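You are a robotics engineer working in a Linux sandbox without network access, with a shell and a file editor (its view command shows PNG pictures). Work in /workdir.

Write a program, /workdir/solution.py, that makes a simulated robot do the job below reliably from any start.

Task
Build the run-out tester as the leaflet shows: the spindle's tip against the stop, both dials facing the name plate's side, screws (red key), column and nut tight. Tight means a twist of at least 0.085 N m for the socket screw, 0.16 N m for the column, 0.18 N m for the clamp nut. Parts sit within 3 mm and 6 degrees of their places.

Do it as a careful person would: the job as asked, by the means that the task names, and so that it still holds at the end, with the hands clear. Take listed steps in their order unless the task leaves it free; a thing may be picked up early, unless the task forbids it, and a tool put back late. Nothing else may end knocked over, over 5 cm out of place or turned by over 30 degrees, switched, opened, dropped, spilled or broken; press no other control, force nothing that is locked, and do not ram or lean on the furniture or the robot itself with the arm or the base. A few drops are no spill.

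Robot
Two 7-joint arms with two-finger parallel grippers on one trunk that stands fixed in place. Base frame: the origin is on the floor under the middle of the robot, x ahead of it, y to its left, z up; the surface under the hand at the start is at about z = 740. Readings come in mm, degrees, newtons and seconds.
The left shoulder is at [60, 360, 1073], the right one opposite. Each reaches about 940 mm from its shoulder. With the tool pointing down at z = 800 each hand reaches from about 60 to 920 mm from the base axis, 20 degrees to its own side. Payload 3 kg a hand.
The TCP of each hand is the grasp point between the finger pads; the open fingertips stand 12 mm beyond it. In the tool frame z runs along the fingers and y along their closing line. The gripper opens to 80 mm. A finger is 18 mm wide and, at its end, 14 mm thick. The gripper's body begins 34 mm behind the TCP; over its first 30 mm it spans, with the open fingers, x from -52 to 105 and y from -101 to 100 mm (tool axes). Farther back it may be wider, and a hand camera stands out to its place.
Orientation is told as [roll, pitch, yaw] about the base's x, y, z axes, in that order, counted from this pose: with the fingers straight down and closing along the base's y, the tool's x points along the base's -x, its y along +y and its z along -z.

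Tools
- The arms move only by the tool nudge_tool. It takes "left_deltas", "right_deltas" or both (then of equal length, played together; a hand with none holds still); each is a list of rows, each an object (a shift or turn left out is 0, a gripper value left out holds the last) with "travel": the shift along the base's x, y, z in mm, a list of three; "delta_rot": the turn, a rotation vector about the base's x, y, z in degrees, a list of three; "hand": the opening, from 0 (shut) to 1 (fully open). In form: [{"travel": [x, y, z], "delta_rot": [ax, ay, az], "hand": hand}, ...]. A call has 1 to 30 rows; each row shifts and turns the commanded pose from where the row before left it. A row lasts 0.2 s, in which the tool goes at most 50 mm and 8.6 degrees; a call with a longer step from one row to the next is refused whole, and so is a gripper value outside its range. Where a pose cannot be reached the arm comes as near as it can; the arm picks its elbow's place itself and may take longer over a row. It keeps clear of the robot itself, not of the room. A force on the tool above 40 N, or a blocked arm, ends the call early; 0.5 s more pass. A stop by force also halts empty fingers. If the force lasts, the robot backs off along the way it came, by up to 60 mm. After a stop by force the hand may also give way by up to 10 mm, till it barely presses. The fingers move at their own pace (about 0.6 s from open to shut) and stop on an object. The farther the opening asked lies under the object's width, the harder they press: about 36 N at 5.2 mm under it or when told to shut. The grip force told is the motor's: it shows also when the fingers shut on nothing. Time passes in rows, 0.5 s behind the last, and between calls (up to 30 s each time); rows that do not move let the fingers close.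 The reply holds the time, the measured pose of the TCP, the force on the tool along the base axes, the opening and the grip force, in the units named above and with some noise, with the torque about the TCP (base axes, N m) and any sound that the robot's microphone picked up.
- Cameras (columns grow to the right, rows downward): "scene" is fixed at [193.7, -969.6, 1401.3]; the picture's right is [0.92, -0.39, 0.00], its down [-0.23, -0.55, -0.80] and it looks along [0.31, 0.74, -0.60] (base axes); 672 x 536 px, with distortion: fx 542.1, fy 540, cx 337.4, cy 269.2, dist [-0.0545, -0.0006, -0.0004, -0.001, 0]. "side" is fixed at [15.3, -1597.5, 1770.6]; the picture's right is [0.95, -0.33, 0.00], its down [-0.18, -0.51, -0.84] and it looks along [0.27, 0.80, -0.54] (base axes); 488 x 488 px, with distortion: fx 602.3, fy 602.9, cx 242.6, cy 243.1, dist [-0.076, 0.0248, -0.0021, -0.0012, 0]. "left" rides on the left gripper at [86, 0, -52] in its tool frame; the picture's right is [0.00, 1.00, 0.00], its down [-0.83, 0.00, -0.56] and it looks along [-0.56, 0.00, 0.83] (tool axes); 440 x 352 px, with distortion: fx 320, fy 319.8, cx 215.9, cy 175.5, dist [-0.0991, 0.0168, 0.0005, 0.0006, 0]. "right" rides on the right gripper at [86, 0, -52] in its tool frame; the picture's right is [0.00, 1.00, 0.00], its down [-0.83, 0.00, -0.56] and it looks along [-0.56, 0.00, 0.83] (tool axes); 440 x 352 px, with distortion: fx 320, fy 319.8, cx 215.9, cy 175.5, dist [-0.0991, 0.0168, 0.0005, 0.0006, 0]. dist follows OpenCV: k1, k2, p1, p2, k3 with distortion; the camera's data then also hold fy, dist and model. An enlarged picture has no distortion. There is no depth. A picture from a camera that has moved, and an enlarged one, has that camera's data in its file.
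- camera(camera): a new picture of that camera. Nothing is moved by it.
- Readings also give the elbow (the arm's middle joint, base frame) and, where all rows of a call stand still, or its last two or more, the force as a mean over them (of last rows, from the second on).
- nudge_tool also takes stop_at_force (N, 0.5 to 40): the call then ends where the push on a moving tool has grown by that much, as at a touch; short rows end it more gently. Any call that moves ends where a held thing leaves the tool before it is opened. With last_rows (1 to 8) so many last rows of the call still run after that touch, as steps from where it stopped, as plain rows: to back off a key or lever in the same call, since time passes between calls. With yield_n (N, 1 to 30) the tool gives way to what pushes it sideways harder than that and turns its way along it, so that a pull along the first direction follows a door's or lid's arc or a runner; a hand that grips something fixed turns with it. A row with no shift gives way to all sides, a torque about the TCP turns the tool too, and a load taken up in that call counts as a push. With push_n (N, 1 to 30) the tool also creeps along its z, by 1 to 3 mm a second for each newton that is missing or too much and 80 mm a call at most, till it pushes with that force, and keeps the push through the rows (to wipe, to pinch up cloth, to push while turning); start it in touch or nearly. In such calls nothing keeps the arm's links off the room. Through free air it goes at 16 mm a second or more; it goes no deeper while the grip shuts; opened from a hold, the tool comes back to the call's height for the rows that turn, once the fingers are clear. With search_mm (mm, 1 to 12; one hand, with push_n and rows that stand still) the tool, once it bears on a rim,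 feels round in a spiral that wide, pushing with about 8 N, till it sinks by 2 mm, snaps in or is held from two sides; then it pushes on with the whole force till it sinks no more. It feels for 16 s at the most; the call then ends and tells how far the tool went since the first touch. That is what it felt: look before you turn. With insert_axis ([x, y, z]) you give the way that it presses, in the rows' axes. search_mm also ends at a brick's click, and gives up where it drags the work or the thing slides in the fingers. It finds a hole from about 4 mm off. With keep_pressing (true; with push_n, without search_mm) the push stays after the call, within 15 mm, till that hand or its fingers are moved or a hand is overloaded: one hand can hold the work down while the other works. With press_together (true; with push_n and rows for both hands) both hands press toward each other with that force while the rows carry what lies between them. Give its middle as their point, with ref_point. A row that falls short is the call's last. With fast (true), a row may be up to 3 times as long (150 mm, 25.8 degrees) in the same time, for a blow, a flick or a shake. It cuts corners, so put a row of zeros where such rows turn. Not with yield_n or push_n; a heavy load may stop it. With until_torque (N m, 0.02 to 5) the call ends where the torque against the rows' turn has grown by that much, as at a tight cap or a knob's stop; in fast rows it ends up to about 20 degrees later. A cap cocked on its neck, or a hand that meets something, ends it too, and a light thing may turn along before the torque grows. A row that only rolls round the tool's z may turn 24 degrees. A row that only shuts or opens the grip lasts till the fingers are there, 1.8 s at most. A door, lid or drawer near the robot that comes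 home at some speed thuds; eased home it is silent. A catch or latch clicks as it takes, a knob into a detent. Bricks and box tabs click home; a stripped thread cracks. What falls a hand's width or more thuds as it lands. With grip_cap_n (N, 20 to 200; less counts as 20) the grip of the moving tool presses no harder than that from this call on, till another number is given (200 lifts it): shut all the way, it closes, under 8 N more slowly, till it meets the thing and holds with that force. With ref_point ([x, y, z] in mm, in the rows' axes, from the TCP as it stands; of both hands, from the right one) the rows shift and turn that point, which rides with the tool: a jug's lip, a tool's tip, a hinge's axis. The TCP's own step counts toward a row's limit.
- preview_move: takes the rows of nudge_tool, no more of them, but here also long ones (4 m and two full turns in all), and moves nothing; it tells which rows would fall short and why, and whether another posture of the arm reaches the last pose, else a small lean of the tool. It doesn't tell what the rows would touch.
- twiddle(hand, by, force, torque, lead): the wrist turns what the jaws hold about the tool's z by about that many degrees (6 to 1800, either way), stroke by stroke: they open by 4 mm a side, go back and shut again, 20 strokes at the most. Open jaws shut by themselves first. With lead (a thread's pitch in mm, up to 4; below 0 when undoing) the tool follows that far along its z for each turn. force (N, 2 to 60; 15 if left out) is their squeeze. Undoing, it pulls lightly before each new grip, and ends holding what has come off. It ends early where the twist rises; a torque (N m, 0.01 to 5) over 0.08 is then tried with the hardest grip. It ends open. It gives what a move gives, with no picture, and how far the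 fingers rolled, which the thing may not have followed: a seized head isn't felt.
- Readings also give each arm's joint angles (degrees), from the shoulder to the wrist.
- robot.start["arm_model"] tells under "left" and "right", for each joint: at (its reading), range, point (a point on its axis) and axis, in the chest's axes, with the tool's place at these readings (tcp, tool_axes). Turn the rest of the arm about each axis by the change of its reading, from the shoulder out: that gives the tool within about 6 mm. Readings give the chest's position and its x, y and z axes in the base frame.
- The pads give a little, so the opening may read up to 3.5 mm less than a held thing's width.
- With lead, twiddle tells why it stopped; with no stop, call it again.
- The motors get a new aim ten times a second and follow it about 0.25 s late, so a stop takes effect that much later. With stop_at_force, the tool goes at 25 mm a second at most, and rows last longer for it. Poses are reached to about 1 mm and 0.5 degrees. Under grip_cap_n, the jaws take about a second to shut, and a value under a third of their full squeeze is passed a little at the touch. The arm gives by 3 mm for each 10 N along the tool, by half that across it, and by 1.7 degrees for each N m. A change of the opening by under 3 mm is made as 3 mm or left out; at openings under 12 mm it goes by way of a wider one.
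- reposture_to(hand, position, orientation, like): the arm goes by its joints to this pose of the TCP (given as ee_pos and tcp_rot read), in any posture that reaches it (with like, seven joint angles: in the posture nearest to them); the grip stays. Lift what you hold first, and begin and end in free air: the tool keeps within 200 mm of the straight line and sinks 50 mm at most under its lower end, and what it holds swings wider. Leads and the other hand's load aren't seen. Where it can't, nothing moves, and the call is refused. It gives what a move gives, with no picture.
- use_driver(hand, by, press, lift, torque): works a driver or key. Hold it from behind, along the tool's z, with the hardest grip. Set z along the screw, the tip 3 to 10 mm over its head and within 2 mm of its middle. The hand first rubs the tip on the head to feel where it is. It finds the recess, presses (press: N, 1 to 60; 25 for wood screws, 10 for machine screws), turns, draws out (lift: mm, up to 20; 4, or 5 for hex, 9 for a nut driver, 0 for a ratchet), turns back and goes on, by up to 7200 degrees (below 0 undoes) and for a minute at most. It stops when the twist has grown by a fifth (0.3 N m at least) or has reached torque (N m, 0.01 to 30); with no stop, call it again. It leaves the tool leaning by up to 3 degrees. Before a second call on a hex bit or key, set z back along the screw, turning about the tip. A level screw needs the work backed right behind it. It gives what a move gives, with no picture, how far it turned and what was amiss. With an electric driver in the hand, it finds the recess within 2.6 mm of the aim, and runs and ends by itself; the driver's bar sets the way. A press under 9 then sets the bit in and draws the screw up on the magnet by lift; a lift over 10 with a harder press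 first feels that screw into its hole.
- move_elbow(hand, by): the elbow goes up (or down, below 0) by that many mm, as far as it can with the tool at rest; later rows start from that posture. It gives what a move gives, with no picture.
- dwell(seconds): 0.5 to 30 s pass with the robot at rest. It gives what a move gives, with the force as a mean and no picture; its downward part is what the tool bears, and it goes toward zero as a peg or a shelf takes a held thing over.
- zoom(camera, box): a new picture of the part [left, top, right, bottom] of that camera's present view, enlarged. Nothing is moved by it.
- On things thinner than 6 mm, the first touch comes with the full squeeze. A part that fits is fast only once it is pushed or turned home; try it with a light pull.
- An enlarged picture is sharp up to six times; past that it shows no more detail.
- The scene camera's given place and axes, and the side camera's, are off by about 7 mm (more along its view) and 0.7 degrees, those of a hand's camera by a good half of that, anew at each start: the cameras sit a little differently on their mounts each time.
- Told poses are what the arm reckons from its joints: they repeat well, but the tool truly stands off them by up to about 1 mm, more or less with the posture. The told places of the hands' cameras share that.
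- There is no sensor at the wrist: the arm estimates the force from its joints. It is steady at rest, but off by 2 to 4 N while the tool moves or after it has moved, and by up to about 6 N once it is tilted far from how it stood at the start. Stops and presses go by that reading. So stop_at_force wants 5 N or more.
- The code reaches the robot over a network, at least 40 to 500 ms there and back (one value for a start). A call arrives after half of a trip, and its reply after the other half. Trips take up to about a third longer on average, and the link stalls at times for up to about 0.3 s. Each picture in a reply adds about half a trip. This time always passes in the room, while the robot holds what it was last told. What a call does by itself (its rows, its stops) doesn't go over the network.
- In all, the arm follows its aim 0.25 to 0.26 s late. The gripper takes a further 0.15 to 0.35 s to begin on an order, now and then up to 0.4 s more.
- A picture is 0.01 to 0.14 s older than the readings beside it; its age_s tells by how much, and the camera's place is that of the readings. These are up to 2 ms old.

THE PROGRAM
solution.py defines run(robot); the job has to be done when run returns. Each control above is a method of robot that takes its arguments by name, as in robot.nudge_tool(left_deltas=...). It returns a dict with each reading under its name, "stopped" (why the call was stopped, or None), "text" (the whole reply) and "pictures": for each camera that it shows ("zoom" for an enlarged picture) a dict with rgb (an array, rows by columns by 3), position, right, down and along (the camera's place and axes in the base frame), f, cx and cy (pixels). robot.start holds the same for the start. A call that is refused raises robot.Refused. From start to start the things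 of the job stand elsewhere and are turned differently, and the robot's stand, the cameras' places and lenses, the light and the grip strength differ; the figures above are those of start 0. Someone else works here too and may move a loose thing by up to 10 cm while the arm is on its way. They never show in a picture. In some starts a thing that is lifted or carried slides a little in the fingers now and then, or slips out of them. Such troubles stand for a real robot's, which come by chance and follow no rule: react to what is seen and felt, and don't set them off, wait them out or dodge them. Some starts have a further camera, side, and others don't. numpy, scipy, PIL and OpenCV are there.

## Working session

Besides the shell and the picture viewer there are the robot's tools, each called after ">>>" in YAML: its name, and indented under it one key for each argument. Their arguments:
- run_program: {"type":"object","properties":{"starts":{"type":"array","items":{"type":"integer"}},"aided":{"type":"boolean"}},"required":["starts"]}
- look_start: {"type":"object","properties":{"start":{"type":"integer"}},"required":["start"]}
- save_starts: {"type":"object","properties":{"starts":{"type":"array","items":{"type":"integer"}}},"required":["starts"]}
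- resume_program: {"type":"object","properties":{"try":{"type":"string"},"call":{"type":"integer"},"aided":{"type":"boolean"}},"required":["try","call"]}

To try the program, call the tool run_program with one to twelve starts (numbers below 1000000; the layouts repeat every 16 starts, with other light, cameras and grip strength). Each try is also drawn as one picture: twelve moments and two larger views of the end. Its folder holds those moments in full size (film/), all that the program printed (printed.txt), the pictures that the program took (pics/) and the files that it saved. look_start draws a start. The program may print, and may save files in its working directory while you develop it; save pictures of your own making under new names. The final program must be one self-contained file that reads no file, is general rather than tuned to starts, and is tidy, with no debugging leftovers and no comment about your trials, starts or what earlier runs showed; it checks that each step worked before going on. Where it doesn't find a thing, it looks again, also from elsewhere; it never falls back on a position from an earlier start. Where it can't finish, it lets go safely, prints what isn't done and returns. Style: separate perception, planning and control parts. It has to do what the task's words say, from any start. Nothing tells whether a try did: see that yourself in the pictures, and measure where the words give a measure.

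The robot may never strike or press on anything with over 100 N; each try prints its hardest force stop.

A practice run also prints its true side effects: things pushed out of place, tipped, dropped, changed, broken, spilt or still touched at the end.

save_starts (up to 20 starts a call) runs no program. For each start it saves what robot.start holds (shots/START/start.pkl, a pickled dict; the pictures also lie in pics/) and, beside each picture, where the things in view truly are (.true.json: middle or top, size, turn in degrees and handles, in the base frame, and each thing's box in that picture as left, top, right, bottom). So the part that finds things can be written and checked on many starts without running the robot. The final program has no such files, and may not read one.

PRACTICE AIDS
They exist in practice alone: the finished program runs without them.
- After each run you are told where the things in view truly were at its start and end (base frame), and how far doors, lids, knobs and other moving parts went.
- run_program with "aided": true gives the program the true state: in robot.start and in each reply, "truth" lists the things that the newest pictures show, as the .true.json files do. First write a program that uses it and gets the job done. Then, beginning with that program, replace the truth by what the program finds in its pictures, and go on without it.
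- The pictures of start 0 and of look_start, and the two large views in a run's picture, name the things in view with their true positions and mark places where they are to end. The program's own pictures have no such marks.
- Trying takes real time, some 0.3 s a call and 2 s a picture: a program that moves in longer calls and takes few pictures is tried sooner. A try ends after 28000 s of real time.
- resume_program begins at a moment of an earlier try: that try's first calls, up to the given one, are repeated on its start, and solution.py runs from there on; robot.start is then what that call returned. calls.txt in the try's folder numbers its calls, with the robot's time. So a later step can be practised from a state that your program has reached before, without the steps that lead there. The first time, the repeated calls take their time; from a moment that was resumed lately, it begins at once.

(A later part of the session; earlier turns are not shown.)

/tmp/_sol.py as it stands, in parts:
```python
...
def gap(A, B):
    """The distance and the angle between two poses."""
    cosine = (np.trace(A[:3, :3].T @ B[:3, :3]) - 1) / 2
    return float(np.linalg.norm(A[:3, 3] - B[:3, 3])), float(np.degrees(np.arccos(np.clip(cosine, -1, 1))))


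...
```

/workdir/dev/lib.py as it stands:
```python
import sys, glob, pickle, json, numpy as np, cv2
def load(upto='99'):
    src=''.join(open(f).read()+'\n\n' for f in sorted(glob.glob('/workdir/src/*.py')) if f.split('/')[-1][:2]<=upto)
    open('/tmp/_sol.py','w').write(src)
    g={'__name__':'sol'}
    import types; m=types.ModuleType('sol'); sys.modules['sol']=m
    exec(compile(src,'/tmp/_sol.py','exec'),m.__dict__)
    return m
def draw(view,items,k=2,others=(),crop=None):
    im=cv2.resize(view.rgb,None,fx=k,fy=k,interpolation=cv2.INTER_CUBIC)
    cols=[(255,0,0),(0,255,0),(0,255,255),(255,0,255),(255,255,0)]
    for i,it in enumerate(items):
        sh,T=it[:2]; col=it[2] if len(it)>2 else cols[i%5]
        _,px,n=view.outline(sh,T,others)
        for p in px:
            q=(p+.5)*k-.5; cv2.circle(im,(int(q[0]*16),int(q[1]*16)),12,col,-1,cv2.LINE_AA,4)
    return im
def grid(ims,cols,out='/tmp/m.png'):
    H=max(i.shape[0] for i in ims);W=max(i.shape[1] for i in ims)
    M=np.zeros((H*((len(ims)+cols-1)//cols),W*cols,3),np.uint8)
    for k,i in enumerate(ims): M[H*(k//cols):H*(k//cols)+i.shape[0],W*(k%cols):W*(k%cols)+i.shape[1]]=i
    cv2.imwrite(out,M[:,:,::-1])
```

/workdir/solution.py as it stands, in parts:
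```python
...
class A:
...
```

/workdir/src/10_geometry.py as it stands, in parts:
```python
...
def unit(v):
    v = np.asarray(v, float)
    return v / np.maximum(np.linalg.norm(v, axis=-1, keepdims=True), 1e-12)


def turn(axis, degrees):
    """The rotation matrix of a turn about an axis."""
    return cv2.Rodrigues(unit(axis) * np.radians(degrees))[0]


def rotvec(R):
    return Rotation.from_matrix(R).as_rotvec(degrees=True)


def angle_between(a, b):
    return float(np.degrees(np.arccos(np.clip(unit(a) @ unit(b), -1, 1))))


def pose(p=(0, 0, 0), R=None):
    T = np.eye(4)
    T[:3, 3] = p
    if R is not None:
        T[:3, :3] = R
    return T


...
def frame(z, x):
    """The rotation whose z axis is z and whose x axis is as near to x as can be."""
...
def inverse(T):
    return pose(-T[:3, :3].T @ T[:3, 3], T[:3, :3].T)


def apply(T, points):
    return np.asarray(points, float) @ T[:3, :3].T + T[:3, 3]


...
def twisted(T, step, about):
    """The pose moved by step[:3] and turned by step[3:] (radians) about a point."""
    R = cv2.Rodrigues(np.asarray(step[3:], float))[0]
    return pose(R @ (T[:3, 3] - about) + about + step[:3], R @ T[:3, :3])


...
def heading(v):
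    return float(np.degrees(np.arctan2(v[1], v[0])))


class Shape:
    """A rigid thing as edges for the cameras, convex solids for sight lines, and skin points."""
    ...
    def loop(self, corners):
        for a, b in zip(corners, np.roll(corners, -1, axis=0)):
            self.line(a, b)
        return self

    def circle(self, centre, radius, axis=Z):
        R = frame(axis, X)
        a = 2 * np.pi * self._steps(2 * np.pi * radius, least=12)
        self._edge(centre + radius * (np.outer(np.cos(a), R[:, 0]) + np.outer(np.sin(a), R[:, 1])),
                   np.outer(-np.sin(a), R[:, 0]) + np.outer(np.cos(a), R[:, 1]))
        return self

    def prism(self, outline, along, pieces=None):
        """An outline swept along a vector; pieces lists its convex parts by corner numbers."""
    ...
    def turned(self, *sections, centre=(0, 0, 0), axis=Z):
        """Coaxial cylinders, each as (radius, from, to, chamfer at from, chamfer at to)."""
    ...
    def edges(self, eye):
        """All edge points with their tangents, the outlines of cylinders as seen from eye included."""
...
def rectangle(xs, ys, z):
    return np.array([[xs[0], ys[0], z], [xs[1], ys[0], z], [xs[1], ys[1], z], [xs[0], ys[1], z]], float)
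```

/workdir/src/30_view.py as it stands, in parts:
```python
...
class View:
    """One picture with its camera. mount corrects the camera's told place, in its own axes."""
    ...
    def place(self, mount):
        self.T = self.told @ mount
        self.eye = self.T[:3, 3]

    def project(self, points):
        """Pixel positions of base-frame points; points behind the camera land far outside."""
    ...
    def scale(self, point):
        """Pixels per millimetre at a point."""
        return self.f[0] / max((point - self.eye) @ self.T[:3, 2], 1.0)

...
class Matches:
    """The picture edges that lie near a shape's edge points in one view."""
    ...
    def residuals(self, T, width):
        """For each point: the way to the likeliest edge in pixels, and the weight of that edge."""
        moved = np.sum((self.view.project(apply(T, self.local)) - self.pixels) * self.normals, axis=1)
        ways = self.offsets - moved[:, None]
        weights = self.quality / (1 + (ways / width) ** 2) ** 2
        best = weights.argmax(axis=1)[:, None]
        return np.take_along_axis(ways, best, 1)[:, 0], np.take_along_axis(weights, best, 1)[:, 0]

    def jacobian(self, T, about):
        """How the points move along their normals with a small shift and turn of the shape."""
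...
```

View /tmp/m.png

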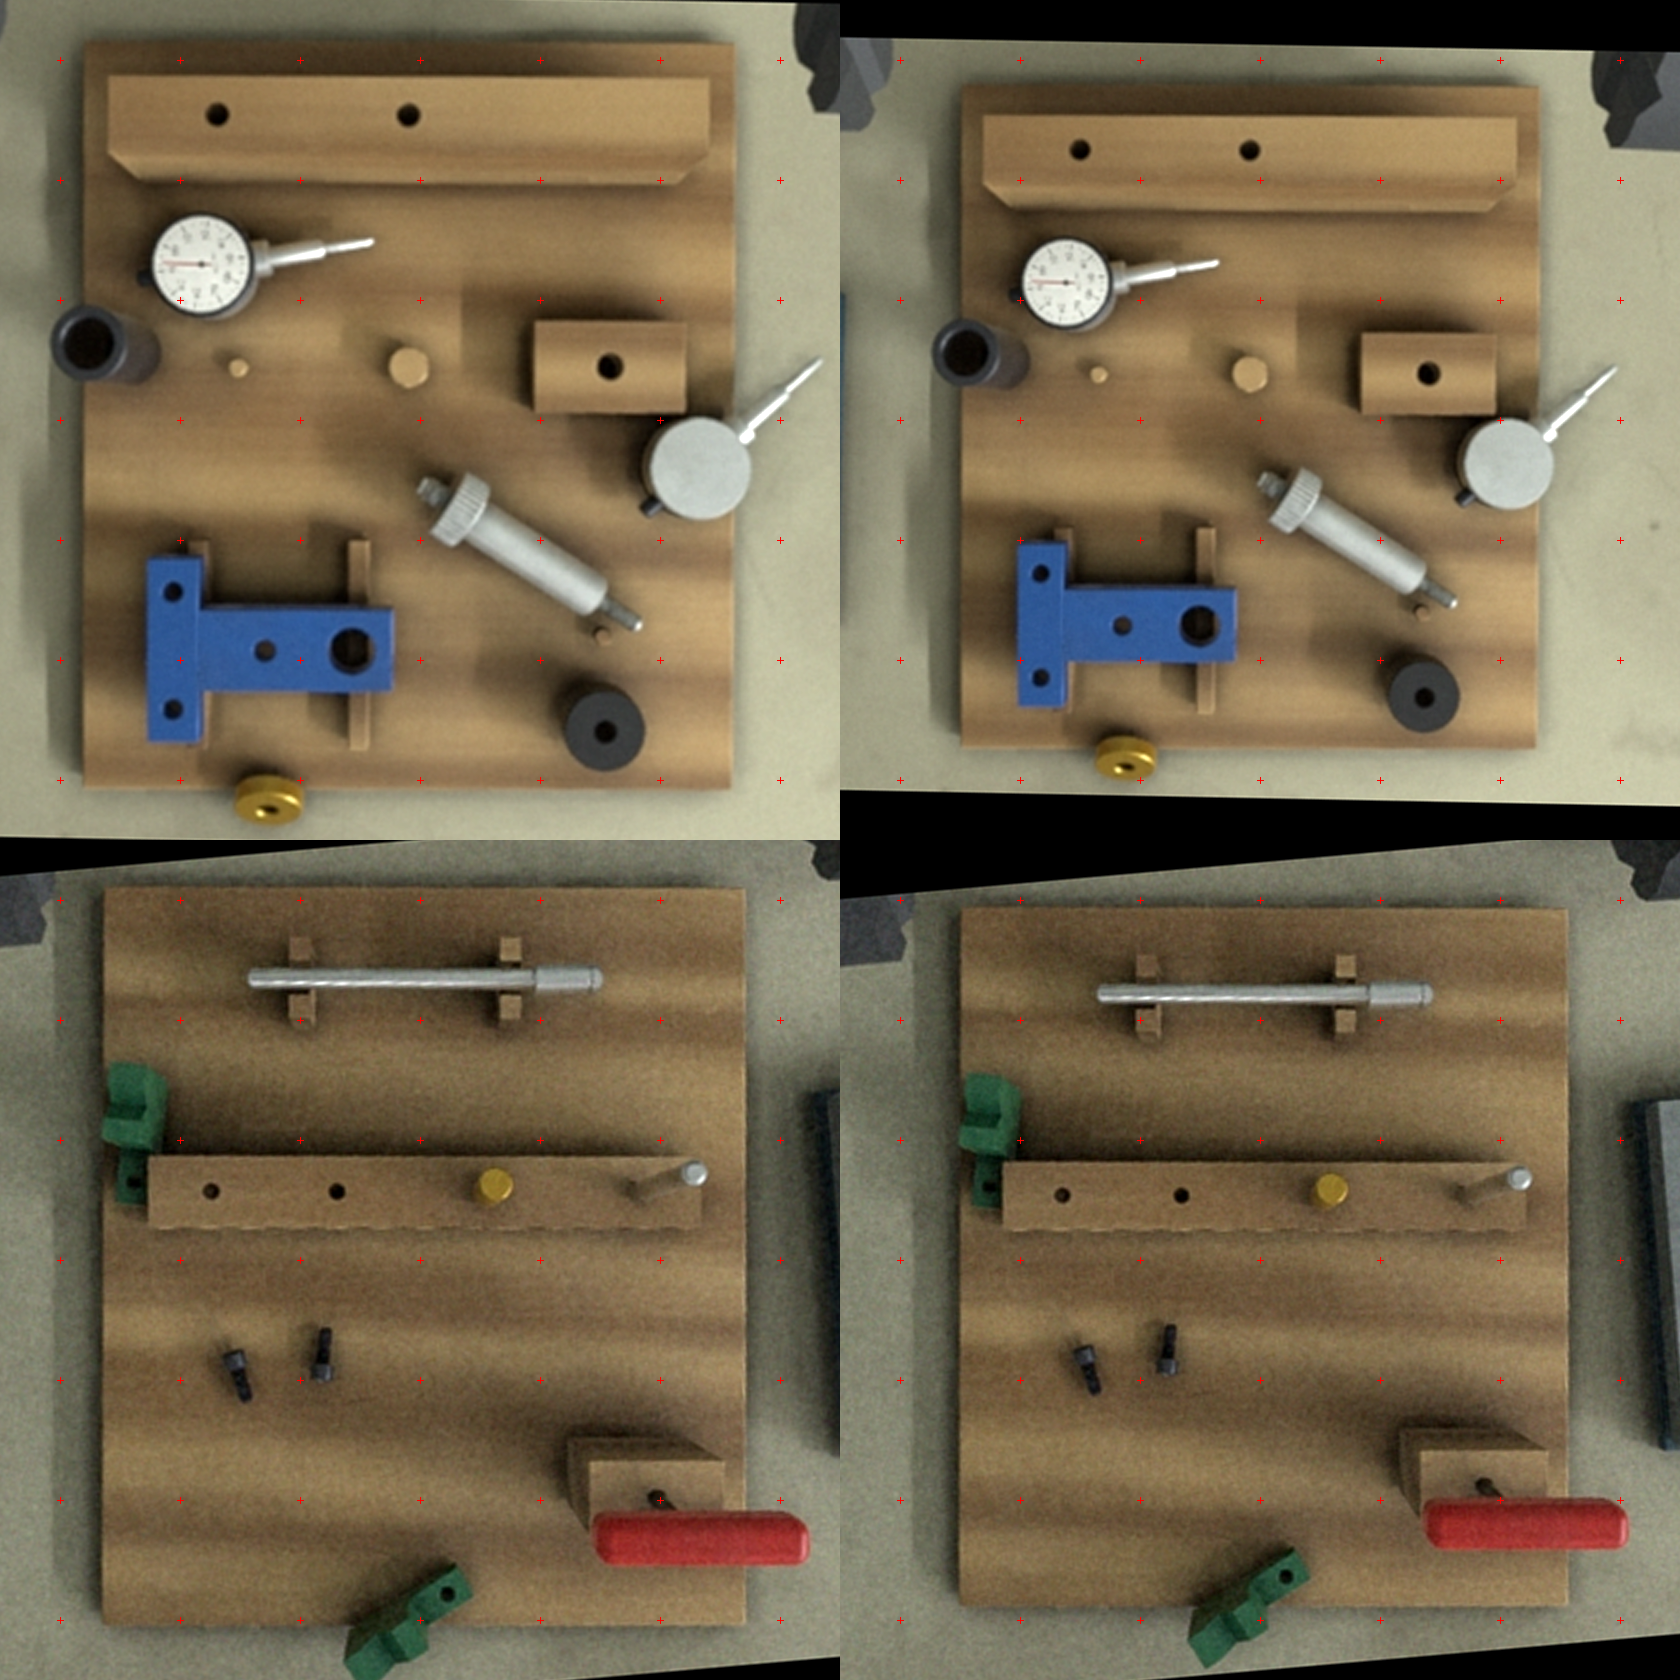

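```bash
cd /workdir; cat > dev/measure.py <<'E'
import sys; sys.path.insert(0,'dev'); from lib import *
S=load(); from sol import *
S.SKIN_STEP=200
log=pickle.load(open('runs/004_start0/log.pkl','rb'))
def base(d):
    s=Shape(3).box((-d['hx'],d['hx']),(-d['hy'],d['hy']),(-d['h'],0)).box((-104,104),(-79,79),(-22,-d['h']))
    for x in (d['vx0'],d['vx1']): s.loop(rectangle((x-d['pw'],x+d['pw']),(d['py0'],d['py1']),0)); 
    s.spacing=1
    for x in (d['vx0'],d['vx1']): s.circle((x,d['sy'],0),0.001) if 0 else None
    s.circle(np.array((d['cx'],d['cy'],0)),d['cr']).circle(np.array((d['cx'],d['ry'],0)),d['rr']).circle(np.array((d['ex'],d['ey'],0)),d['rr'])
    return s
def pocket(d):
    s=Shape(1).box((-1,1),(-1,1),(-50,-49))
    for x in (-51,37): s.circle(np.array((x+d['dx'],d['sy'],-d['dep'])),d['r'])
    return s
def arm(d):
    o=[(-d['w'],d['b'],0),(d['w'],d['b'],0),(d['w'],-d['t0'],0),(36,-d['t0'],0),(36,-d['t1'],0),(-36,-d['t1'],0),(-36,-d['t0'],0),(-d['w'],-d['t0'],0)]
    s=Shape(2).prism(o,Z*12,[(0,1,2,7),(3,4,5,6)]); s.spacing=1
    s.circle(Z*12,d['r0']).circle(np.array((0,-d['ry'],12)),d['r1'])
    for x in(-1,1): s.circle(np.array((x*d['dx'],-d['dy'],12)),d['r2'])
    return s
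def sleeve(d): return Shape(1.5).turned((d['r'],0,d['h'],.6,.6)).circle(Z*d['h'],d['b'])
def dial(d):
    s=Shape(1.2).turned((d['r'],-9,d['bz'],.7,0),(21,d['bz'],9,0,.4),axis=-Y).circle(-Y*9,d['fr'],Y)
    return s.turned((d['kr'],19.5,d['k'],0,.5),(d['cr'],-d['c'],-19,.4,0),(4,-d['s'],-d['c'],.8,0),(d['pr'],-d['p'],-d['s'],1,0),centre=(0,d['off'],0))
def column(d): return Shape(1.2).turned((d['r0'],-d['l0'],0,1,0),(d['cr'],0,d['c'],.7,.7),(d['br'],d['c'],d['b'],0,1),(d['r1'],d['b'],d['t'],0,1))
def nut(d): return Shape(1.2).turned((d['r'],d['z0'],20,.7,.7)).circle(Z*20,d['b'])
def vee(d):
    a,f,t,v,w=d['a'],d['f'],d['t'],d['v'],d['w']
    o=[(-7,a,0),(-7,a,34),(-7,w,34),(-7,0,v),(-7,-w,34),(-7,-a,34),(-7,-a,t),(-7,-f,t),(-7,-f,0),(-7,0,0),(-7,-a,0)]
    s=Shape(1.2).prism(o[:9],X*14,[(0,1,2,3),(0,3,4,5,6),(0,6,7,8)]); return s.circle(np.array((0,-d['hy'],t)),d['hr'])
def screw(d): return Shape(.7).turned((d['r'],0,d['l'],.8,0),(d['hr'],d['l'],d['t'],.3,.5))
def key(d):
    s=Shape(2).turned((d['r'],0,d['z0'],0,0)); a,b,c,e=d['x'],d['y'],d['z0'],d['z1']
    return s.box((-a,a),(-b,b),(c,e))
def stop(d): return Shape(1.2).turned((d['r'],d['z0'],52,0,.8))
def rod(d): return Shape(1.5).turned((d['r'],22,100,0,1))
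def spindle(d): return Shape(1.5).turned((d['r'],0,d['l'],1,0),(d['R'],d['l'],d['t'],.5,1))
def gboard(d):
    s=Shape(5).box((-135,135),(-155,155),(-10,0)).box((-d['rx'],d['rx']),(d['ry0'],d['ry1']),(0,d['rh'])).box((d['bx0'],d['bx1']),(d['by0'],d['by1']),(0,d['bh']))
    for x in (d['a0'],d['a1']): s.box((x-4,x+4),(d['ay0'],d['ay1']),(0,10))
    s.spacing=2
    s.turned((d['p0r'],0,d['p0h'],0,0),centre=(d['p0x'],d['p0y'],0)).turned((3.5,0,d['p1h'],0,0),centre=(d['p1x'],d['p1y'],0)).turned((3.5,0,d['p1h'],0,0),centre=(d['p2x'],d['p2y'],0))
    for x in (d['h0'],d['h1']): s.circle(np.array((x,(d['ry0']+d['ry1'])/2,d['rh'])),4.5)
    return s.circle(np.array(((d['bx0']+d['bx1'])/2,(d['by0']+d['by1'])/2,d['bh'])),5.4)
def vboard(d):
    s=Shape(4).box((-135,135),(-155,155),(-10,0)).box((d['rx0'],d['rx1']),(d['ry0'],d['ry1']),(0,d['rh'])).box((d['bx0'],d['bx1']),(d['by0'],d['by1']),(0,d['bh']))
    s.spacing=2
    for x in (d['a0'],d['a1']):
        for y0,y1 in ((d['ay']-d['ao'],d['ay']-d['ai']),(d['ay']+d['ai'],d['ay']+d['ao'])): s.box((x-4,x+4),(y0,y1),(0,d['ah']))
    for x in (d['h0'],d['h1']): s.circle(np.array((x,(d['ry0']+d['ry1'])/2,d['rh'])),3.3)
    return s
def P(c,R,off): return pose(c,R)@pose(-np.array(off,float))
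def ax(h,el): return frame(turn(Z,h)@[np.cos(np.radians(el)),0,np.sin(np.radians(el))],Z)
rz=lambda a:turn(Z,a)
O={
'base':(base,dict(hx=100,hy=75,h=15,vx0=-51,vx1=37,pw=7.4,py0=-59,py1=-6,cx=-7,cy=50,cr=5.2,ry=15,rr=4.3,ex=-73,ey=-20),[P((395,-119,762),rz(90),0*Z)],range(0,5)),
'arm':(arm,dict(w=16,b=16,t0=60,t1=80,r0=9.5,ry=34,r1=4.6,dx=23,dy=70,r2=4.4),[P((325,-364,766),rz(-179),(0,-32,6))],[5,6,7,8,32,33,34,35]),
'sleeve':(sleeve,dict(r=14,h=50,b=9.6),[P((442,-300,775),rz(0),25*Z)],[12,13,14,15,19]),
'dial':(dial,dict(r=20,bz=6,fr=19,kr=3,k=27,cr=6,c=26,s=47,pr=2,p=69,off=0),[P((480,-353,759),np.c_[rz(11)@-X,-Z,rz(11)@-Y]@np.diag([-1,1,-1]),-21*Z),P((413,-548,759),frame(rz(-137)@-Y,rz(-137)@X),-21*Z)],range(16,24)),
'column':(column,dict(r0=5,l0=12,cr=14,c=12,br=9,b=73,r1=4,t=94),[P((363,-467,762),ax(-123,-5),41*Z)],[24,25,26,27,31]),
'nut':(nut,dict(r=16,z0=5,b=4.5),[P((296,-497,760),rz(0),10*Z)],[28,29,30,31]),
'gboard':(gboard,dict(rx=111,ry0=97,ry1=125,rh=46,bx0=50,bx1=110,by0=2,by1=38,bh=20,a0=-85,a1=-20,ay0=-136,ay1=-52,p0r=8,p0h=12,p0x=0,p0y=20,p1h=6,p1x=-70,p1y=20,p2x=80,p2y=-92,h0=-70,h1=0),[P((418,-417,750),rz(-89),0*Z)],list(range(32,36))+list(range(16,28))+[5,6,7,8]),
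'vee':(vee,dict(a=14,f=39,t=10,v=26,w=8,hy=30,hr=3.3),[P((272,173,767),rz(28),(0,-12.5,17))],range(36,40)),
'screw':(screw,dict(r=2.9,l=16,hr=5,t=22),[P((375,236,754),ax(12,9),11*Z),P((382,200,754),ax(176,9),11*Z)],range(40,44)),
'key':(key,dict(r=2.6,x=32,y=7,z0=97,z1=111),[P((322,78,750),rz(-95),0*Z)],range(44,48)),
'stop':(stop,dict(r=6,z0=16),[P((441,128,756),rz(0),0*Z)],[48,49,50,51,55]),
'rod':(rod,dict(r=4),[P((436,68,750),rz(0),0*Z)],range(48,52)),
'spindle':(spindle,dict(r=4,l=114,R=6,t=140),[P((528,146,770),ax(-95,0),70*Z)],[49,51,52,53,54,55]),
'vboard':(vboard,dict(rx0=-110,rx1=110,ry0=13,ry1=41,rh=22,bx0=62,bx1=112,by0=-102,by1=-74,bh=50,a0=-50,a1=36,ay=112,ao=17,ai=6,ah=25,h0=-86,h1=-34.5),[P((416,159,750),rz(-95),0*Z)],range(44,60)),
}
# dial frames: face toward -y, top toward +z
def dialR(top,face): top=unit(top); return np.c_[np.cross(-np.array(face),top),-np.array(face),top]
O['dial'][2][:]=[P((480,-353,759),dialR(rz(101)@X,Z),-21*Z),P((413,-548,759),dialR(rz(133)@X,-Z),-21*Z)]
mount={'left':np.eye(4),'right':np.eye(4)}
V=[View(l[3]) for l in log]
def step(names,reach_mm,dims,mnt,pw=.05):
    idx={};n=0
    for h in mount: idx[h]=n;n+=6
    for k in names:
        idx[k]=n; n+=6*len(O[k][2])+len(O[k][1])
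    H=np.zeros((n,n));g=np.zeros(n); sc={}
    for k in names:
        fn,d,Ts,vs=O[k]; sh=fn(d); pert={a:fn({**d,a:d[a]+1e-4}) for a in d} if dims else {}
        sc[k]=[]
        for j,T in enumerate(Ts):
            for i in vs:
                v=V[i];h=log[i][1]; v.place(mount[h]); s=v.scale(T[:3,3]); reach=max(2,reach_mm*s)
                m=Matches(v,sh,T,reach)
                if m.count<10: continue
                r,w=m.residuals(T,max(1,reach/2)); sc[k].append(w.mean()); about=apply(T,sh.centre)
                J=np.zeros((m.count,n)); J[:,idx[k]+6*j:idx[k]+6*j+6]=m.jacobian(T,about)
                if mnt:
                    Jc=-m.jacobian(T,v.eye); R=v.T[:3,:3]; J[:,idx[h]:idx[h]+6]=np.hstack([Jc[:,:3]@R,Jc[:,3:]@R])
                eye=apply(inverse(T),v.eye); e0=sh.edges(eye)[0]; ii=cKDTree(e0).query(m.local)[1]
                for q,a in enumerate(pert):
                    e1=pert[a].edges(eye)[0]
                    if len(e1)==len(e0): J[:,idx[k]+6*len(Ts)+q]=np.sum((v.project(apply(T,e1[ii]))-v.project(apply(T,e0[ii])))*m.normals,1)/1e-4
                w=w/max(1,s/2)**2
                H+=J.T@(J*w[:,None]); g+=J.T@(w*r)
    D=np.ones(n)*.5
    for k in names:
        for j in range(len(O[k][2])): D[idx[k]+6*j+3:idx[k]+6*j+6]=200
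    x=np.linalg.solve(H+np.diag(D),g)
    for h in mount:
        s=x[idx[h]:idx[h]+6]; mount[h]=mount[h]@pose(s[:3],cv2.Rodrigues(s[3:])[0])
    for k in names:
        fn,d,Ts,vs=O[k]; c=fn(d).centre
        for j in range(len(Ts)): Ts[j]=twisted(Ts[j],x[idx[k]+6*j:idx[k]+6*j+6],apply(Ts[j],c))
        for q,a in enumerate(d): d[a]+=x[idx[k]+6*len(Ts)+q]
    return {k:round(np.mean(v),2) for k,v in sc.items()}
for r in (9,8,7,6,5,4,3,3,2,2): print(r,step(['base','arm','gboard','vboard','vee','key','stop','spindle'],r,False,True))
for h in mount: print(h,mount[h][:3,3].round(2),rotvec(mount[h][:3,:3]).round(2))
for r in (4,3,3,2,2,1.5): step(list(O),r,False,False)
for r in (3,3,2,2,1.5,1.5,1,1,1,.7,.7): sc=step(list(O),r,True,True)
print(sc)
for h in mount: print(h,mount[h][:3,3].round(2),rotvec(mount[h][:3,:3]).round(2))
for k,(fn,d,Ts,vs) in O.items():
    print(k,{a:round(float(b),2) for a,b in d.items()},[(apply(T,fn(d).centre).round(1).tolist(),T[:3,2].round(3).tolist()) for T in Ts])
ims=[]
for i in (4,1,7,14,18,22,26,29,33,38,42,46,51,54,57,58):
    V[i].place(mount[log[i][1]]); ims.append(draw(V[i],[(fn(d),T) for fn,d,Ts,vs in O.values() if i in vs for T in Ts],1))
grid(ims,4)
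pickle.dump(mount,open('dev/mount0.pkl','wb'))
E
time python3 dev/measure.py
```

```text
9 {'base': np.float64(0.44), 'arm': np.float64(0.42), 'gboard': np.float64(0.31), 'vboard': np.float64(0.26), 'vee': np.float64(0.34), 'key': np.float64(0.3), 'stop': np.float64(0.16), 'spindle': np.float64(0.37)}
8 {'base': np.float64(0.55), 'arm': np.float64(0.61), 'gboard': np.float64(0.38), 'vboard': np.float64(0.29), 'vee': np.float64(0.38), 'key': np.float64(0.32), 'stop': np.float64(0.41), 'spindle': np.float64(0.36)}
7 {'base': np.float64(0.64), 'arm': np.float64(0.75), 'gboard': np.float64(0.44), 'vboard': np.float64(0.31), 'vee': np.float64(0.41), 'key': np.float64(0.34), 'stop': np.float64(0.52), 'spindle': np.float64(0.37)}
6 {'base': np.float64(0.65), 'arm': np.float64(0.76), 'gboard': np.float64(0.46), 'vboard': np.float64(0.32), 'vee': np.float64(0.45), 'key': np.float64(0.37), 'stop': np.float64(0.6), 'spindle': np.float64(0.38)}
5 {'base': np.float64(0.64), 'arm': np.float64(0.74), 'gboard': np.float64(0.44), 'vboard': np.float64(0.34), 'vee': np.float64(0.45), 'key': np.float64(0.44), 'stop': np.float64(0.66), 'spindle': np.float64(0.38)}
4 {'base': np.float64(0.61), 'arm': np.float64(0.71), 'gboard': np.float64(0.41), 'vboard': np.float64(0.34), 'vee': np.float64(0.45), 'key': np.float64(0.47), 'stop': np.float64(0.67), 'spindle': np.float64(0.39)}
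3 {'base': np.float64(0.57), 'arm': np.float64(0.65), 'gboard': np.float64(0.36), 'vboard': np.float64(0.32), 'vee': np.float64(0.51), 'key': np.float64(0.45), 'stop': np.float64(0.64), 'spindle': np.float64(0.37)}
3 {'base': np.float64(0.57), 'arm': np.float64(0.66), 'gboard': np.float64(0.36), 'vboard': np.float64(0.33), 'vee': np.float64(0.59), 'key': np.float64(0.45), 'stop': np.float64(0.65), 'spindle': np.float64(0.38)}
2 {'base': np.float64(0.5), 'arm': np.float64(0.57), 'gboard': np.float64(0.3), 'vboard': np.float64(0.27), 'vee': np.float64(0.52), 'key': np.float64(0.38), 'stop': np.float64(0.59), 'spindle': np.float64(0.31)}
2 {'base': np.float64(0.5), 'arm': np.float64(0.57), 'gboard': np.float64(0.3), 'vboard': np.float64(0.28), 'vee': np.float64(0.53), 'key': np.float64(0.38), 'stop': np.float64(0.59), 'spindle': np.float64(0.31)}
left [ 3.79 -4.6  -2.84] [-0.11 -0.15 -0.22]
right [-3.36  1.17  3.31] [ 0.4  -0.01 -0.28]
{'base': np.float64(0.54), 'arm': np.float64(0.56), 'sleeve': np.float64(0.4), 'dial': np.float64(0.43), 'column': np.float64(0.41), 'nut': np.float64(0.46), 'gboard': np.float64(0.3), 'vee': np.float64(0.56), 'screw': np.float64(0.44), 'key': np.float64(0.36), 'stop': np.float64(0.44), 'rod': np.float64(0.44), 'spindle': np.float64(0.43), 'vboard': np.float64(0.35)}
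left [ 4.52 -5.14 -2.43] [-0.18 -0.27 -0.2 ]
right [-3.35  1.13  2.96] [ 0.37 -0.02 -0.39]
base {'hx': 100.21, 'hy': 75.46, 'h': 14.27, 'vx0': -50.38, 'vx1': 37.84, 'pw': 7.18, 'py0': -60.16, 'py1': -6.58, 'cx': -6.19, 'cy': 48.52, 'cr': 4.65, 'ry': 14.38, 'rr': 3.65, 'ex': -72.78, 'ey': -21.86} [([394.6, -118.0, 750.2], [0.003, -0.001, 1.0])]
arm {'w': 16.15, 'b': 15.87, 't0': 60.48, 't1': 80.52, 'r0': 9.17, 'ry': 34.18, 'r1': 4.17, 'dx': 23.1, 'dy': 70.3, 'r2': 3.83} [([324.9, -363.5, 765.3], [-0.003, -0.003, 1.0])]
sleeve {'r': 14.09, 'h': 50.28, 'b': 9.36} [([441.8, -299.3, 773.7], [-0.001, -0.001, 1.0])]
dial {'r': 20.17, 'bz': 6.63, 'fr': 18.81, 'kr': 3.27, 'k': 28.05, 'cr': 7.06, 'c': 26.03, 's': 48.01, 'pr': 1.58, 'p': 68.4, 'off': -0.14} [([481.5, -356.3, 756.9], [-0.189, 0.982, 0.006]), ([415.5, -550.3, 759.8], [-0.681, 0.732, 0.002])]
column {'r0': 4.46, 'l0': 12.76, 'cr': 14.35, 'c': 12.18, 'br': 9.09, 'b': 73.14, 'r1': 3.82, 't': 94.37} [([363.5, -465.6, 760.9], [-0.525, -0.847, -0.083])]
nut {'r': 16.33, 'z0': 5.07, 'b': 4.12} [([295.4, -496.3, 761.9], [0.017, 0.006, 1.0])]
gboard {'rx': 110.22, 'ry0': 96.65, 'ry1': 124.41, 'rh': 46.24, 'bx0': 49.87, 'bx1': 109.96, 'by0': 1.63, 'by1': 37.81, 'bh': 16.66, 'a0': -86.65, 'a1': -19.97, 'ay0': -135.36, 'ay1': -50.49, 'p0r': 7.89, 'p0h': 12.22, 'p0x': 0.19, 'p0y': 19.74, 'p1h': 4.91, 'p1x': -69.78, 'p1y': 19.54, 'p2x': 80.52, 'p2y': -90.51, 'h0': -69.98, 'h1': -0.25} [([418.1, -415.6, 746.3], [-0.001, -0.002, 1.0])]
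vee {'a': 15.04, 'f': 37.94, 't': 9.4, 'v': 26.98, 'w': 6.99, 'hy': 29.24, 'hr': 3.25} [([271.4, 173.5, 767.2], [0.002, 0.0, 1.0])]
screw {'r': 2.82, 'l': 15.67, 'hr': 4.84, 't': 22.08} [([374.5, 235.8, 754.3], [0.971, 0.182, 0.152]), ([381.0, 200.4, 754.2], [-0.974, 0.161, 0.16])]
key {'r': 2.45, 'x': 32.32, 'y': 7.17, 'z0': 97.0, 'z1': 108.53} [([321.3, 78.4, 805.3], [-0.01, -0.005, 1.0])]
stop {'r': 5.93, 'z0': 14.94} [([440.8, 128.4, 790.0], [0.003, 0.001, 1.0])]
rod {'r': 4.0} [([435.8, 68.5, 810.9], [-0.001, -0.001, 1.0])]
spindle {'r': 3.92, 'l': 113.97, 'R': 5.8, 't': 140.15} [([527.8, 146.1, 769.9], [-0.085, -0.996, -0.002])]
vboard {'rx0': -110.84, 'rx1': 109.85, 'ry0': 11.03, 'ry1': 39.19, 'rh': 20.78, 'bx0': 60.05, 'bx1': 109.49, 'by0': -103.74, 'by1': -76.09, 'bh': 50.0, 'a0': -50.22, 'a1': 33.64, 'ay': 110.12, 'ao': 15.95, 'ai': 5.5, 'ah': 25.0, 'h0': -85.21, 'h1': -35.12} [([418.0, 155.3, 757.2], [0.002, -0.003, 1.0])]
real	0m20.337s
user	0m37.358s
sys	0m0.320s
```

View /tmp/m.png

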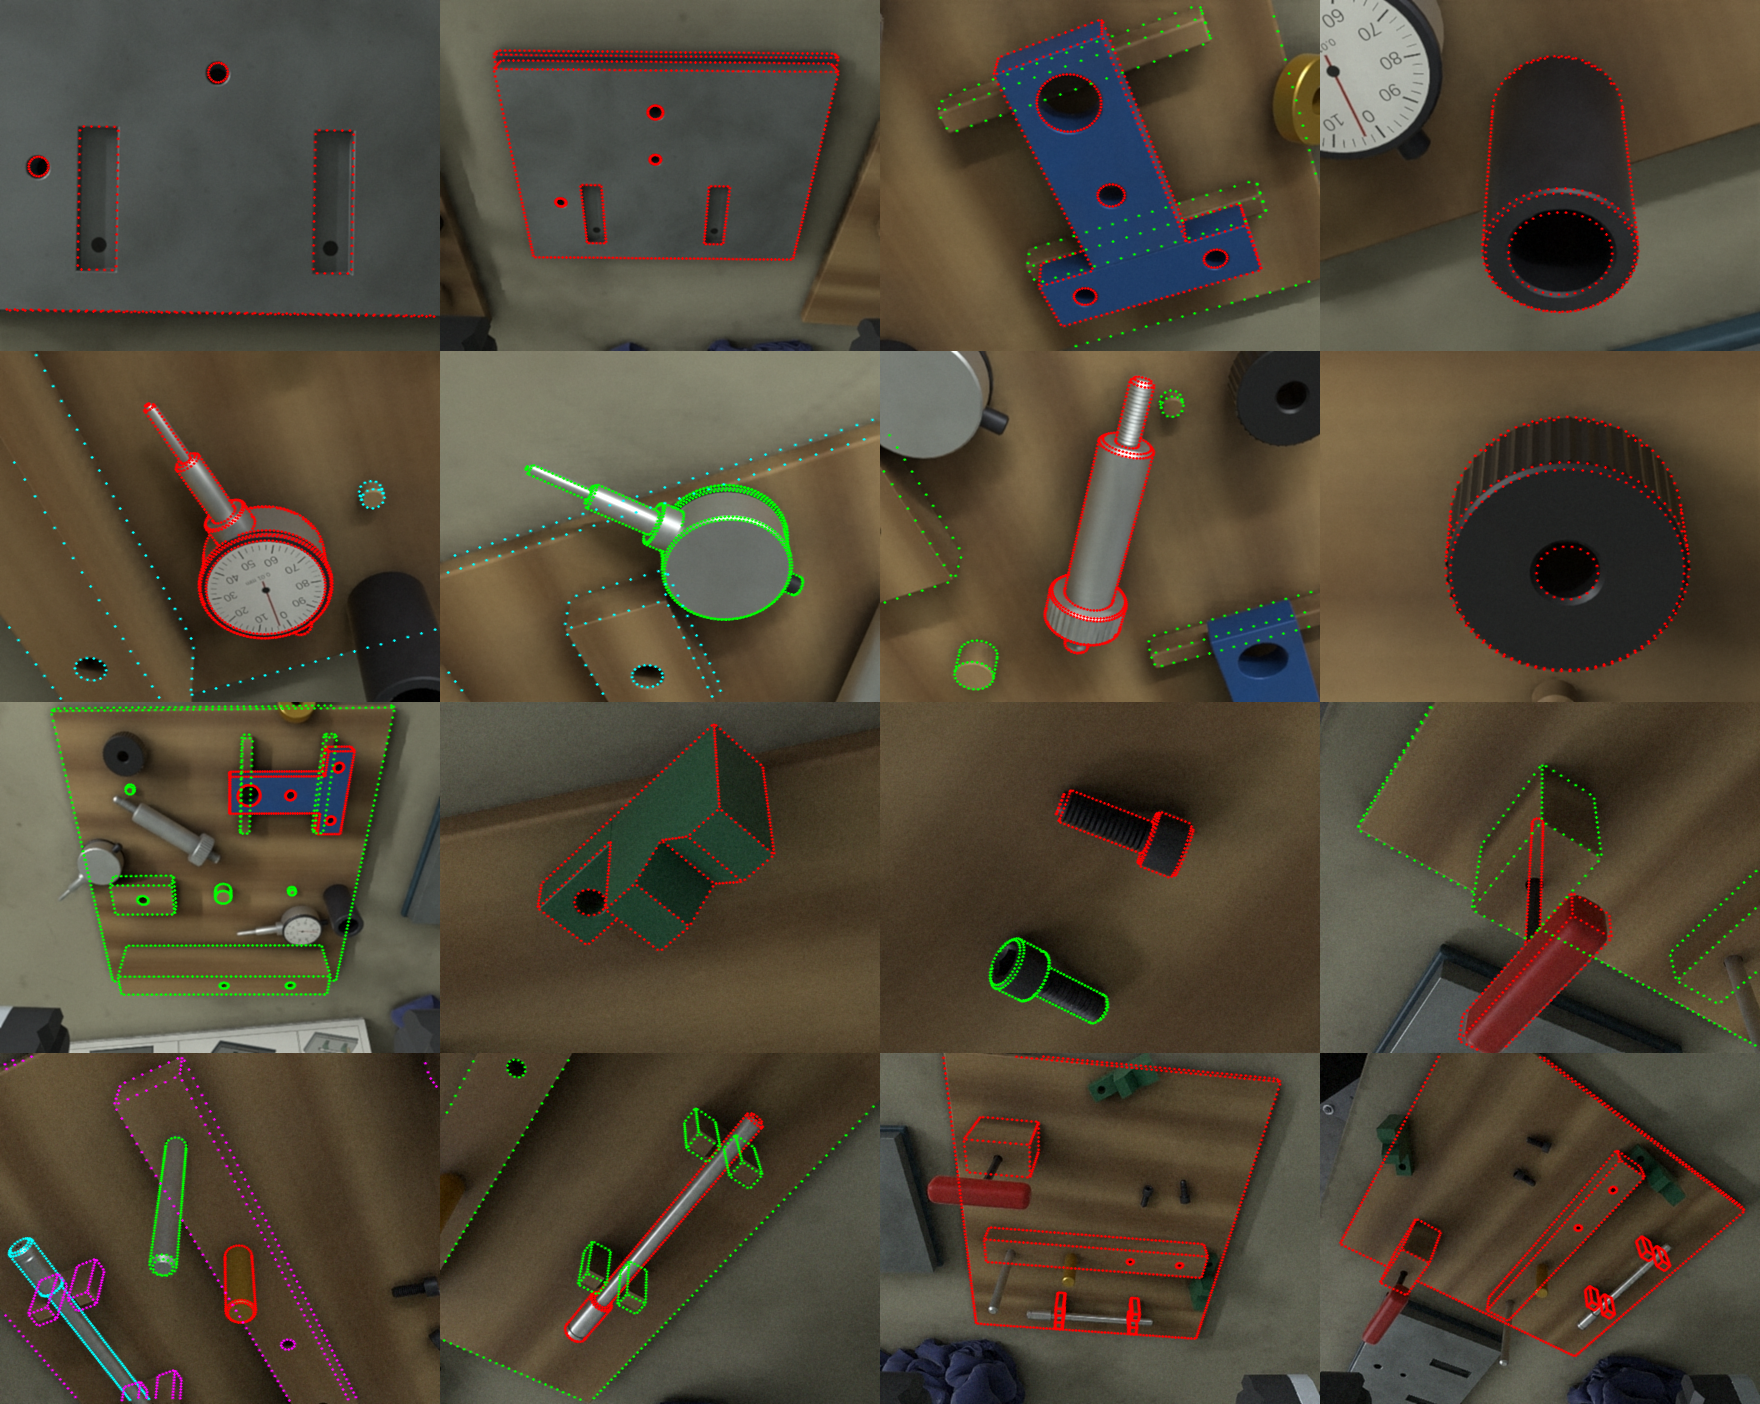

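```bash
cd /workdir
cat > src/50_kinematics.py <<'E'
# ======================================================================================
# Planning: what the arms can reach
# ======================================================================================

DOWN = np.diag([-1.0, 1.0, -1.0])       # the tool with its fingers straight down, at yaw 0


def tool_rotation(yaw, pitch=0.0):
    """Fingers down, turned by yaw; a pitch above 0 raises the camera's side."""
    return turn(Z, yaw) @ turn(Y, pitch) @ DOWN


def swing_and_yaw(R):
    """A tool rotation as the lean of its z axis (a rotation vector) and the yaw before that lean."""
    swing = unit(np.cross(-Z, R[:, 2])) * angle_between(-Z, R[:, 2])
    level = Rotation.from_rotvec(-swing, degrees=True).as_matrix() @ R @ DOWN
    return swing, heading(level[:, 0])


def glide(A, B, extra_turns=0, step=48.0, turn_step=8.3, roll_step=22.0):
    """Evenly spaced poses from A (left out) to B; extra_turns picks the other way round."""
    (swing_a, yaw_a), (swing_b, yaw_b) = swing_and_yaw(A[:3, :3]), swing_and_yaw(B[:3, :3])
    roll = (yaw_b - yaw_a + 180) % 360 - 180 + 360 * extra_turns
    travel, lean = B[:3, 3] - A[:3, 3], swing_b - swing_a
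    only_roll = np.linalg.norm(travel) < 1e-6 and np.linalg.norm(lean) < 1e-6
    n = int(np.ceil(max(1e-6, np.linalg.norm(travel) / step,
                        np.hypot(roll, np.linalg.norm(lean)) / (roll_step if only_roll else turn_step))))
    while True:
        s = np.arange(1, n + 1) / n
        swings = Rotation.from_rotvec(swing_a + np.outer(s, lean), degrees=True).as_matrix()
        poses = [pose(A[:3, 3] + k * travel, S @ tool_rotation(yaw_a + k * roll)) for k, S in zip(s, swings)]
        if only_roll or max(gap(a, b)[1] for a, b in zip([A] + poses, poses)) <= turn_step + 0.2:
            return poses
        n += 1


class Chain:
    """The joints of one arm. All methods work on many postures at once."""

    def __init__(self, model, chest):
        self.rest = np.array(model["at"], float)
        self.low, self.high = np.array(model["range"], float).T
        self.points = apply(chest, model["point"])
        self.axes = unit(model["axis"]) @ chest[:3, :3].T
        u, _, vt = np.linalg.svd(np.array(model["tool_axes"], float).T)
        self.tool = chest @ pose(model["tcp"], u @ vt)

    def forward(self, q):
        """The tool poses, and the points and axes of the joints."""
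        R, p = np.tile(np.eye(3), (len(q), 1, 1)), np.zeros((len(q), 3))
        points, axes = [], []
        for j, angle in enumerate(np.radians(q - self.rest).T):
            points.append(R @ self.points[j] + p)
            axes.append(R @ self.axes[j])
            K = np.cross(np.eye(3), self.axes[j])
            R = R @ (np.eye(3) + np.sin(angle)[:, None, None] * K + (1 - np.cos(angle))[:, None, None] * (K @ K))
            p = points[-1] - R @ self.points[j]
        T = np.tile(np.eye(4), (len(q), 1, 1))
        T[:, :3, :3], T[:, :3, 3] = R, p
        return T @ self.tool, np.stack(points, 1), np.stack(axes, 1)

    def follow(self, q, targets, iterations=3):
        """Small joint steps toward target poses: the new joints and what is left over in mm."""
        for _ in range(iterations + 1):
            T, points, axes = self.forward(q)
            turn_left = Rotation.from_matrix(targets[:, :3, :3] @ T[:, :3, :3].transpose(0, 2, 1)).as_rotvec()
            error = np.hstack([(targets[:, :3, 3] - T[:, :3, 3]) / 300, turn_left])
            if _ == iterations:
                return q, 300 * np.linalg.norm(error, axis=1)
            J = np.concatenate([np.cross(axes, T[:, None, :3, 3] - points) / 300, axes], axis=2)
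            room = np.minimum(q - self.low, self.high - q)
            ease = np.clip(room / 15, 0.05, 1)[:, :, None]
            step = (J * ease) @ np.linalg.solve(J.transpose(0, 2, 1) @ (J * ease) + 1e-3 * np.eye(6), error[:, :, None])
            step = np.degrees(step[:, :, 0])
            step /= np.maximum(np.abs(step).max(axis=1, keepdims=True) / 20, 1)
            q = np.clip(q + step, self.low, self.high)

    def margin(self, q):
        return np.minimum(q - self.low, self.high - q).min(axis=-1)
E
cat > src/70_control.py <<'E'
# ======================================================================================
# Control: the two arms
# ======================================================================================

SIDES = ("left", "right")
FULL_OPENING = 80.0
CAMERA_IN_TOOL = pose((86, 0, -52), frame((-0.5623, 0, 0.8269), Y))


class Arm:
    """One arm: its last readings and the pose that it was last told."""

    def __init__(self, side, start):
        self.side = side
        chest = pose(start["chest position"], np.array(start["chest axes"], float).T)
        self.chain = Chain(start["arm_model"][side], chest)
        self.mount = np.eye(4)
        self.read(start)
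        self.aim = self.T.copy()

    def read(self, reply):
        get = lambda name: np.array(reply[f"{self.side}_{name}"], float)
        self.T = pose(get("ee_pos"), Rotation.from_euler("xyz", get("tcp_rot"), degrees=True).as_matrix() @ DOWN)
        self.joints, self.force, self.torque = get("joint angles"), get("contact_force"), get("wrist_torque")
        self.width, self.squeeze = float(get("grip_width")), float(get("finger_force"))


class Rig:
    """The robot's controls, with the arms' state kept up to date."""

    def __init__(self, robot):
        self.robot = robot
        self.left, self.right = self.arms = [Arm(side, robot.start) for side in SIDES]

    def other(self, arm):
        return self.right if arm is self.left else self.left

    def call(self, tool, **arguments):
        reply = getattr(self.robot, tool)(**arguments)
        if "left_ee_pos" in reply:
            for arm in self.arms:
                arm.read(reply)
        return reply

    def play(self, paths, openings=None, **options):
        """Sends {arm: poses} as rows, 30 a call; returns the last reply, which may tell of a stop."""
        length = max(len(path) for path in paths.values())
        paths = {arm: [arm.aim] + list(path) + [path[-1]] * (length - len(path)) for arm, path in paths.items()}
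        for first in range(0, length, 30):
            rows = {}
            for arm, path in paths.items():
                part = path[first:first + 31]
                rows[arm.side + "_deltas"] = [
                    {"travel": (b[:3, 3] - a[:3, 3]).round(4).tolist(),
                     "delta_rot": rotvec(b[:3, :3] @ a[:3, :3].T).round(4).tolist()} for a, b in zip(part, part[1:])]
                if openings and arm in openings:
                    rows[arm.side + "_deltas"][0]["hand"] = float(np.clip(openings[arm] / FULL_OPENING, 0, 1))
                arm.aim = part[-1]
            reply = self.call("nudge_tool", **rows, **options)
            if reply["stopped"]:
                for arm in paths:
                    arm.aim = arm.T.copy()
                break
        return reply
E
cat > dev/build.py <<'E'
import sys, glob
files=sorted(glob.glob('/workdir/src/*.py'))
src='\n\n'.join(open(f).read().rstrip('\n')+'\n' for f in files)
for extra in sys.argv[1:]: src+='\n\n'+open(extra).read()
open('/workdir/solution.py','w').write(src)
compile(src,'solution.py','exec'); print(len(src.splitlines()),'lines')
E
cat > dev/collect.py <<'E'
import pickle
def view_pose(P,dist,yaw,pitch):
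    R=tool_rotation(yaw,pitch); C=pose(R=R)@CAMERA_IN_TOOL
    return pose(np.array(P,float)-C[:3,2]*dist-C[:3,3],R)
def run(robot):
    rig=Rig(robot); L,R=rig.arms; log=[]; moves=[]
    truth={}
    def note(r):
        for t in r.get('truth',[]) if isinstance(r.get('truth'),list) else r.get('truth',{}).get('things',[]):
            truth[(t['name'],tuple(t['centre']))]=t
    def find(n): return next((t for t in truth.values() if t['name']==n),None)
    note(robot.start)
    def shot(tag,goals):
        paths={a:glide(a.aim,T) for a,T in goals.items()}; q0={a:a.joints for a in goals}
        r=rig.play(paths)
        for a in goals:
            moves.append((a.side,q0[a],paths[a],a.joints,a.T,r['stopped']))
            if gap(a.T,goals[a])[0]>4: print(tag,a.side,'short',gap(a.T,goals[a]),a.joints,[l for l in r['text'].split('\n') if not l.startswith(('left_','right_','chest','t:'))][:3])
        if tag:
            for a in goals:
                if tag[0]=='B' and a.side[0]!=tag[1]: continue
                p=robot.camera(camera=a.side); note(p)
                log.append(dict(tag=tag,side=a.side,pic=p['pictures'][a.side],T=a.T,width=a.width,q=a.joints))
    shot('high',{L:view_pose((480,280,740),520,0,34),R:view_pose((480,-260,740),520,0,34)})
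    b=np.array(find('tester base')['centre'])+[0,0,11]
    k=np.array(find('guide rod')['centre']); vb=np.array([k[0]-25,k[1]+100,750])
    k=np.array(find('gauge arm')['centre']); gb=np.array([k[0]+100,k[1]-60,750])
    for tag,yaw,pitch in (('top',0,36),('s1',85,6),('s2',-85,6)):
        shot(tag,{L:view_pose(vb,420,yaw,pitch),R:view_pose(gb,430,yaw,pitch)})
    parkL,parkR=pose((450,400,1050),DOWN),pose((450,-420,1050),DOWN)
    for i,(yaw,pitch) in enumerate(((-75,0),(0,36),(75,0))):
        shot(f'Br{i}',{R:view_pose(b,260,yaw,pitch),**({L:parkL} if i==0 else {})})
    shot('',{R:parkR})
    for i,(yaw,pitch) in enumerate(((-75,0),(0,36),(75,0))):
        shot(f'Bl{i}',{L:view_pose(b,260,yaw,pitch)})
    pickle.dump(dict(log=log,moves=moves,truth=list(truth.values()),start={k:v for k,v in robot.start.items() if k!='pictures'}),open('log.pkl','wb'))
E
python3 dev/build.py dev/collect.py
```

```text
541 lines
```

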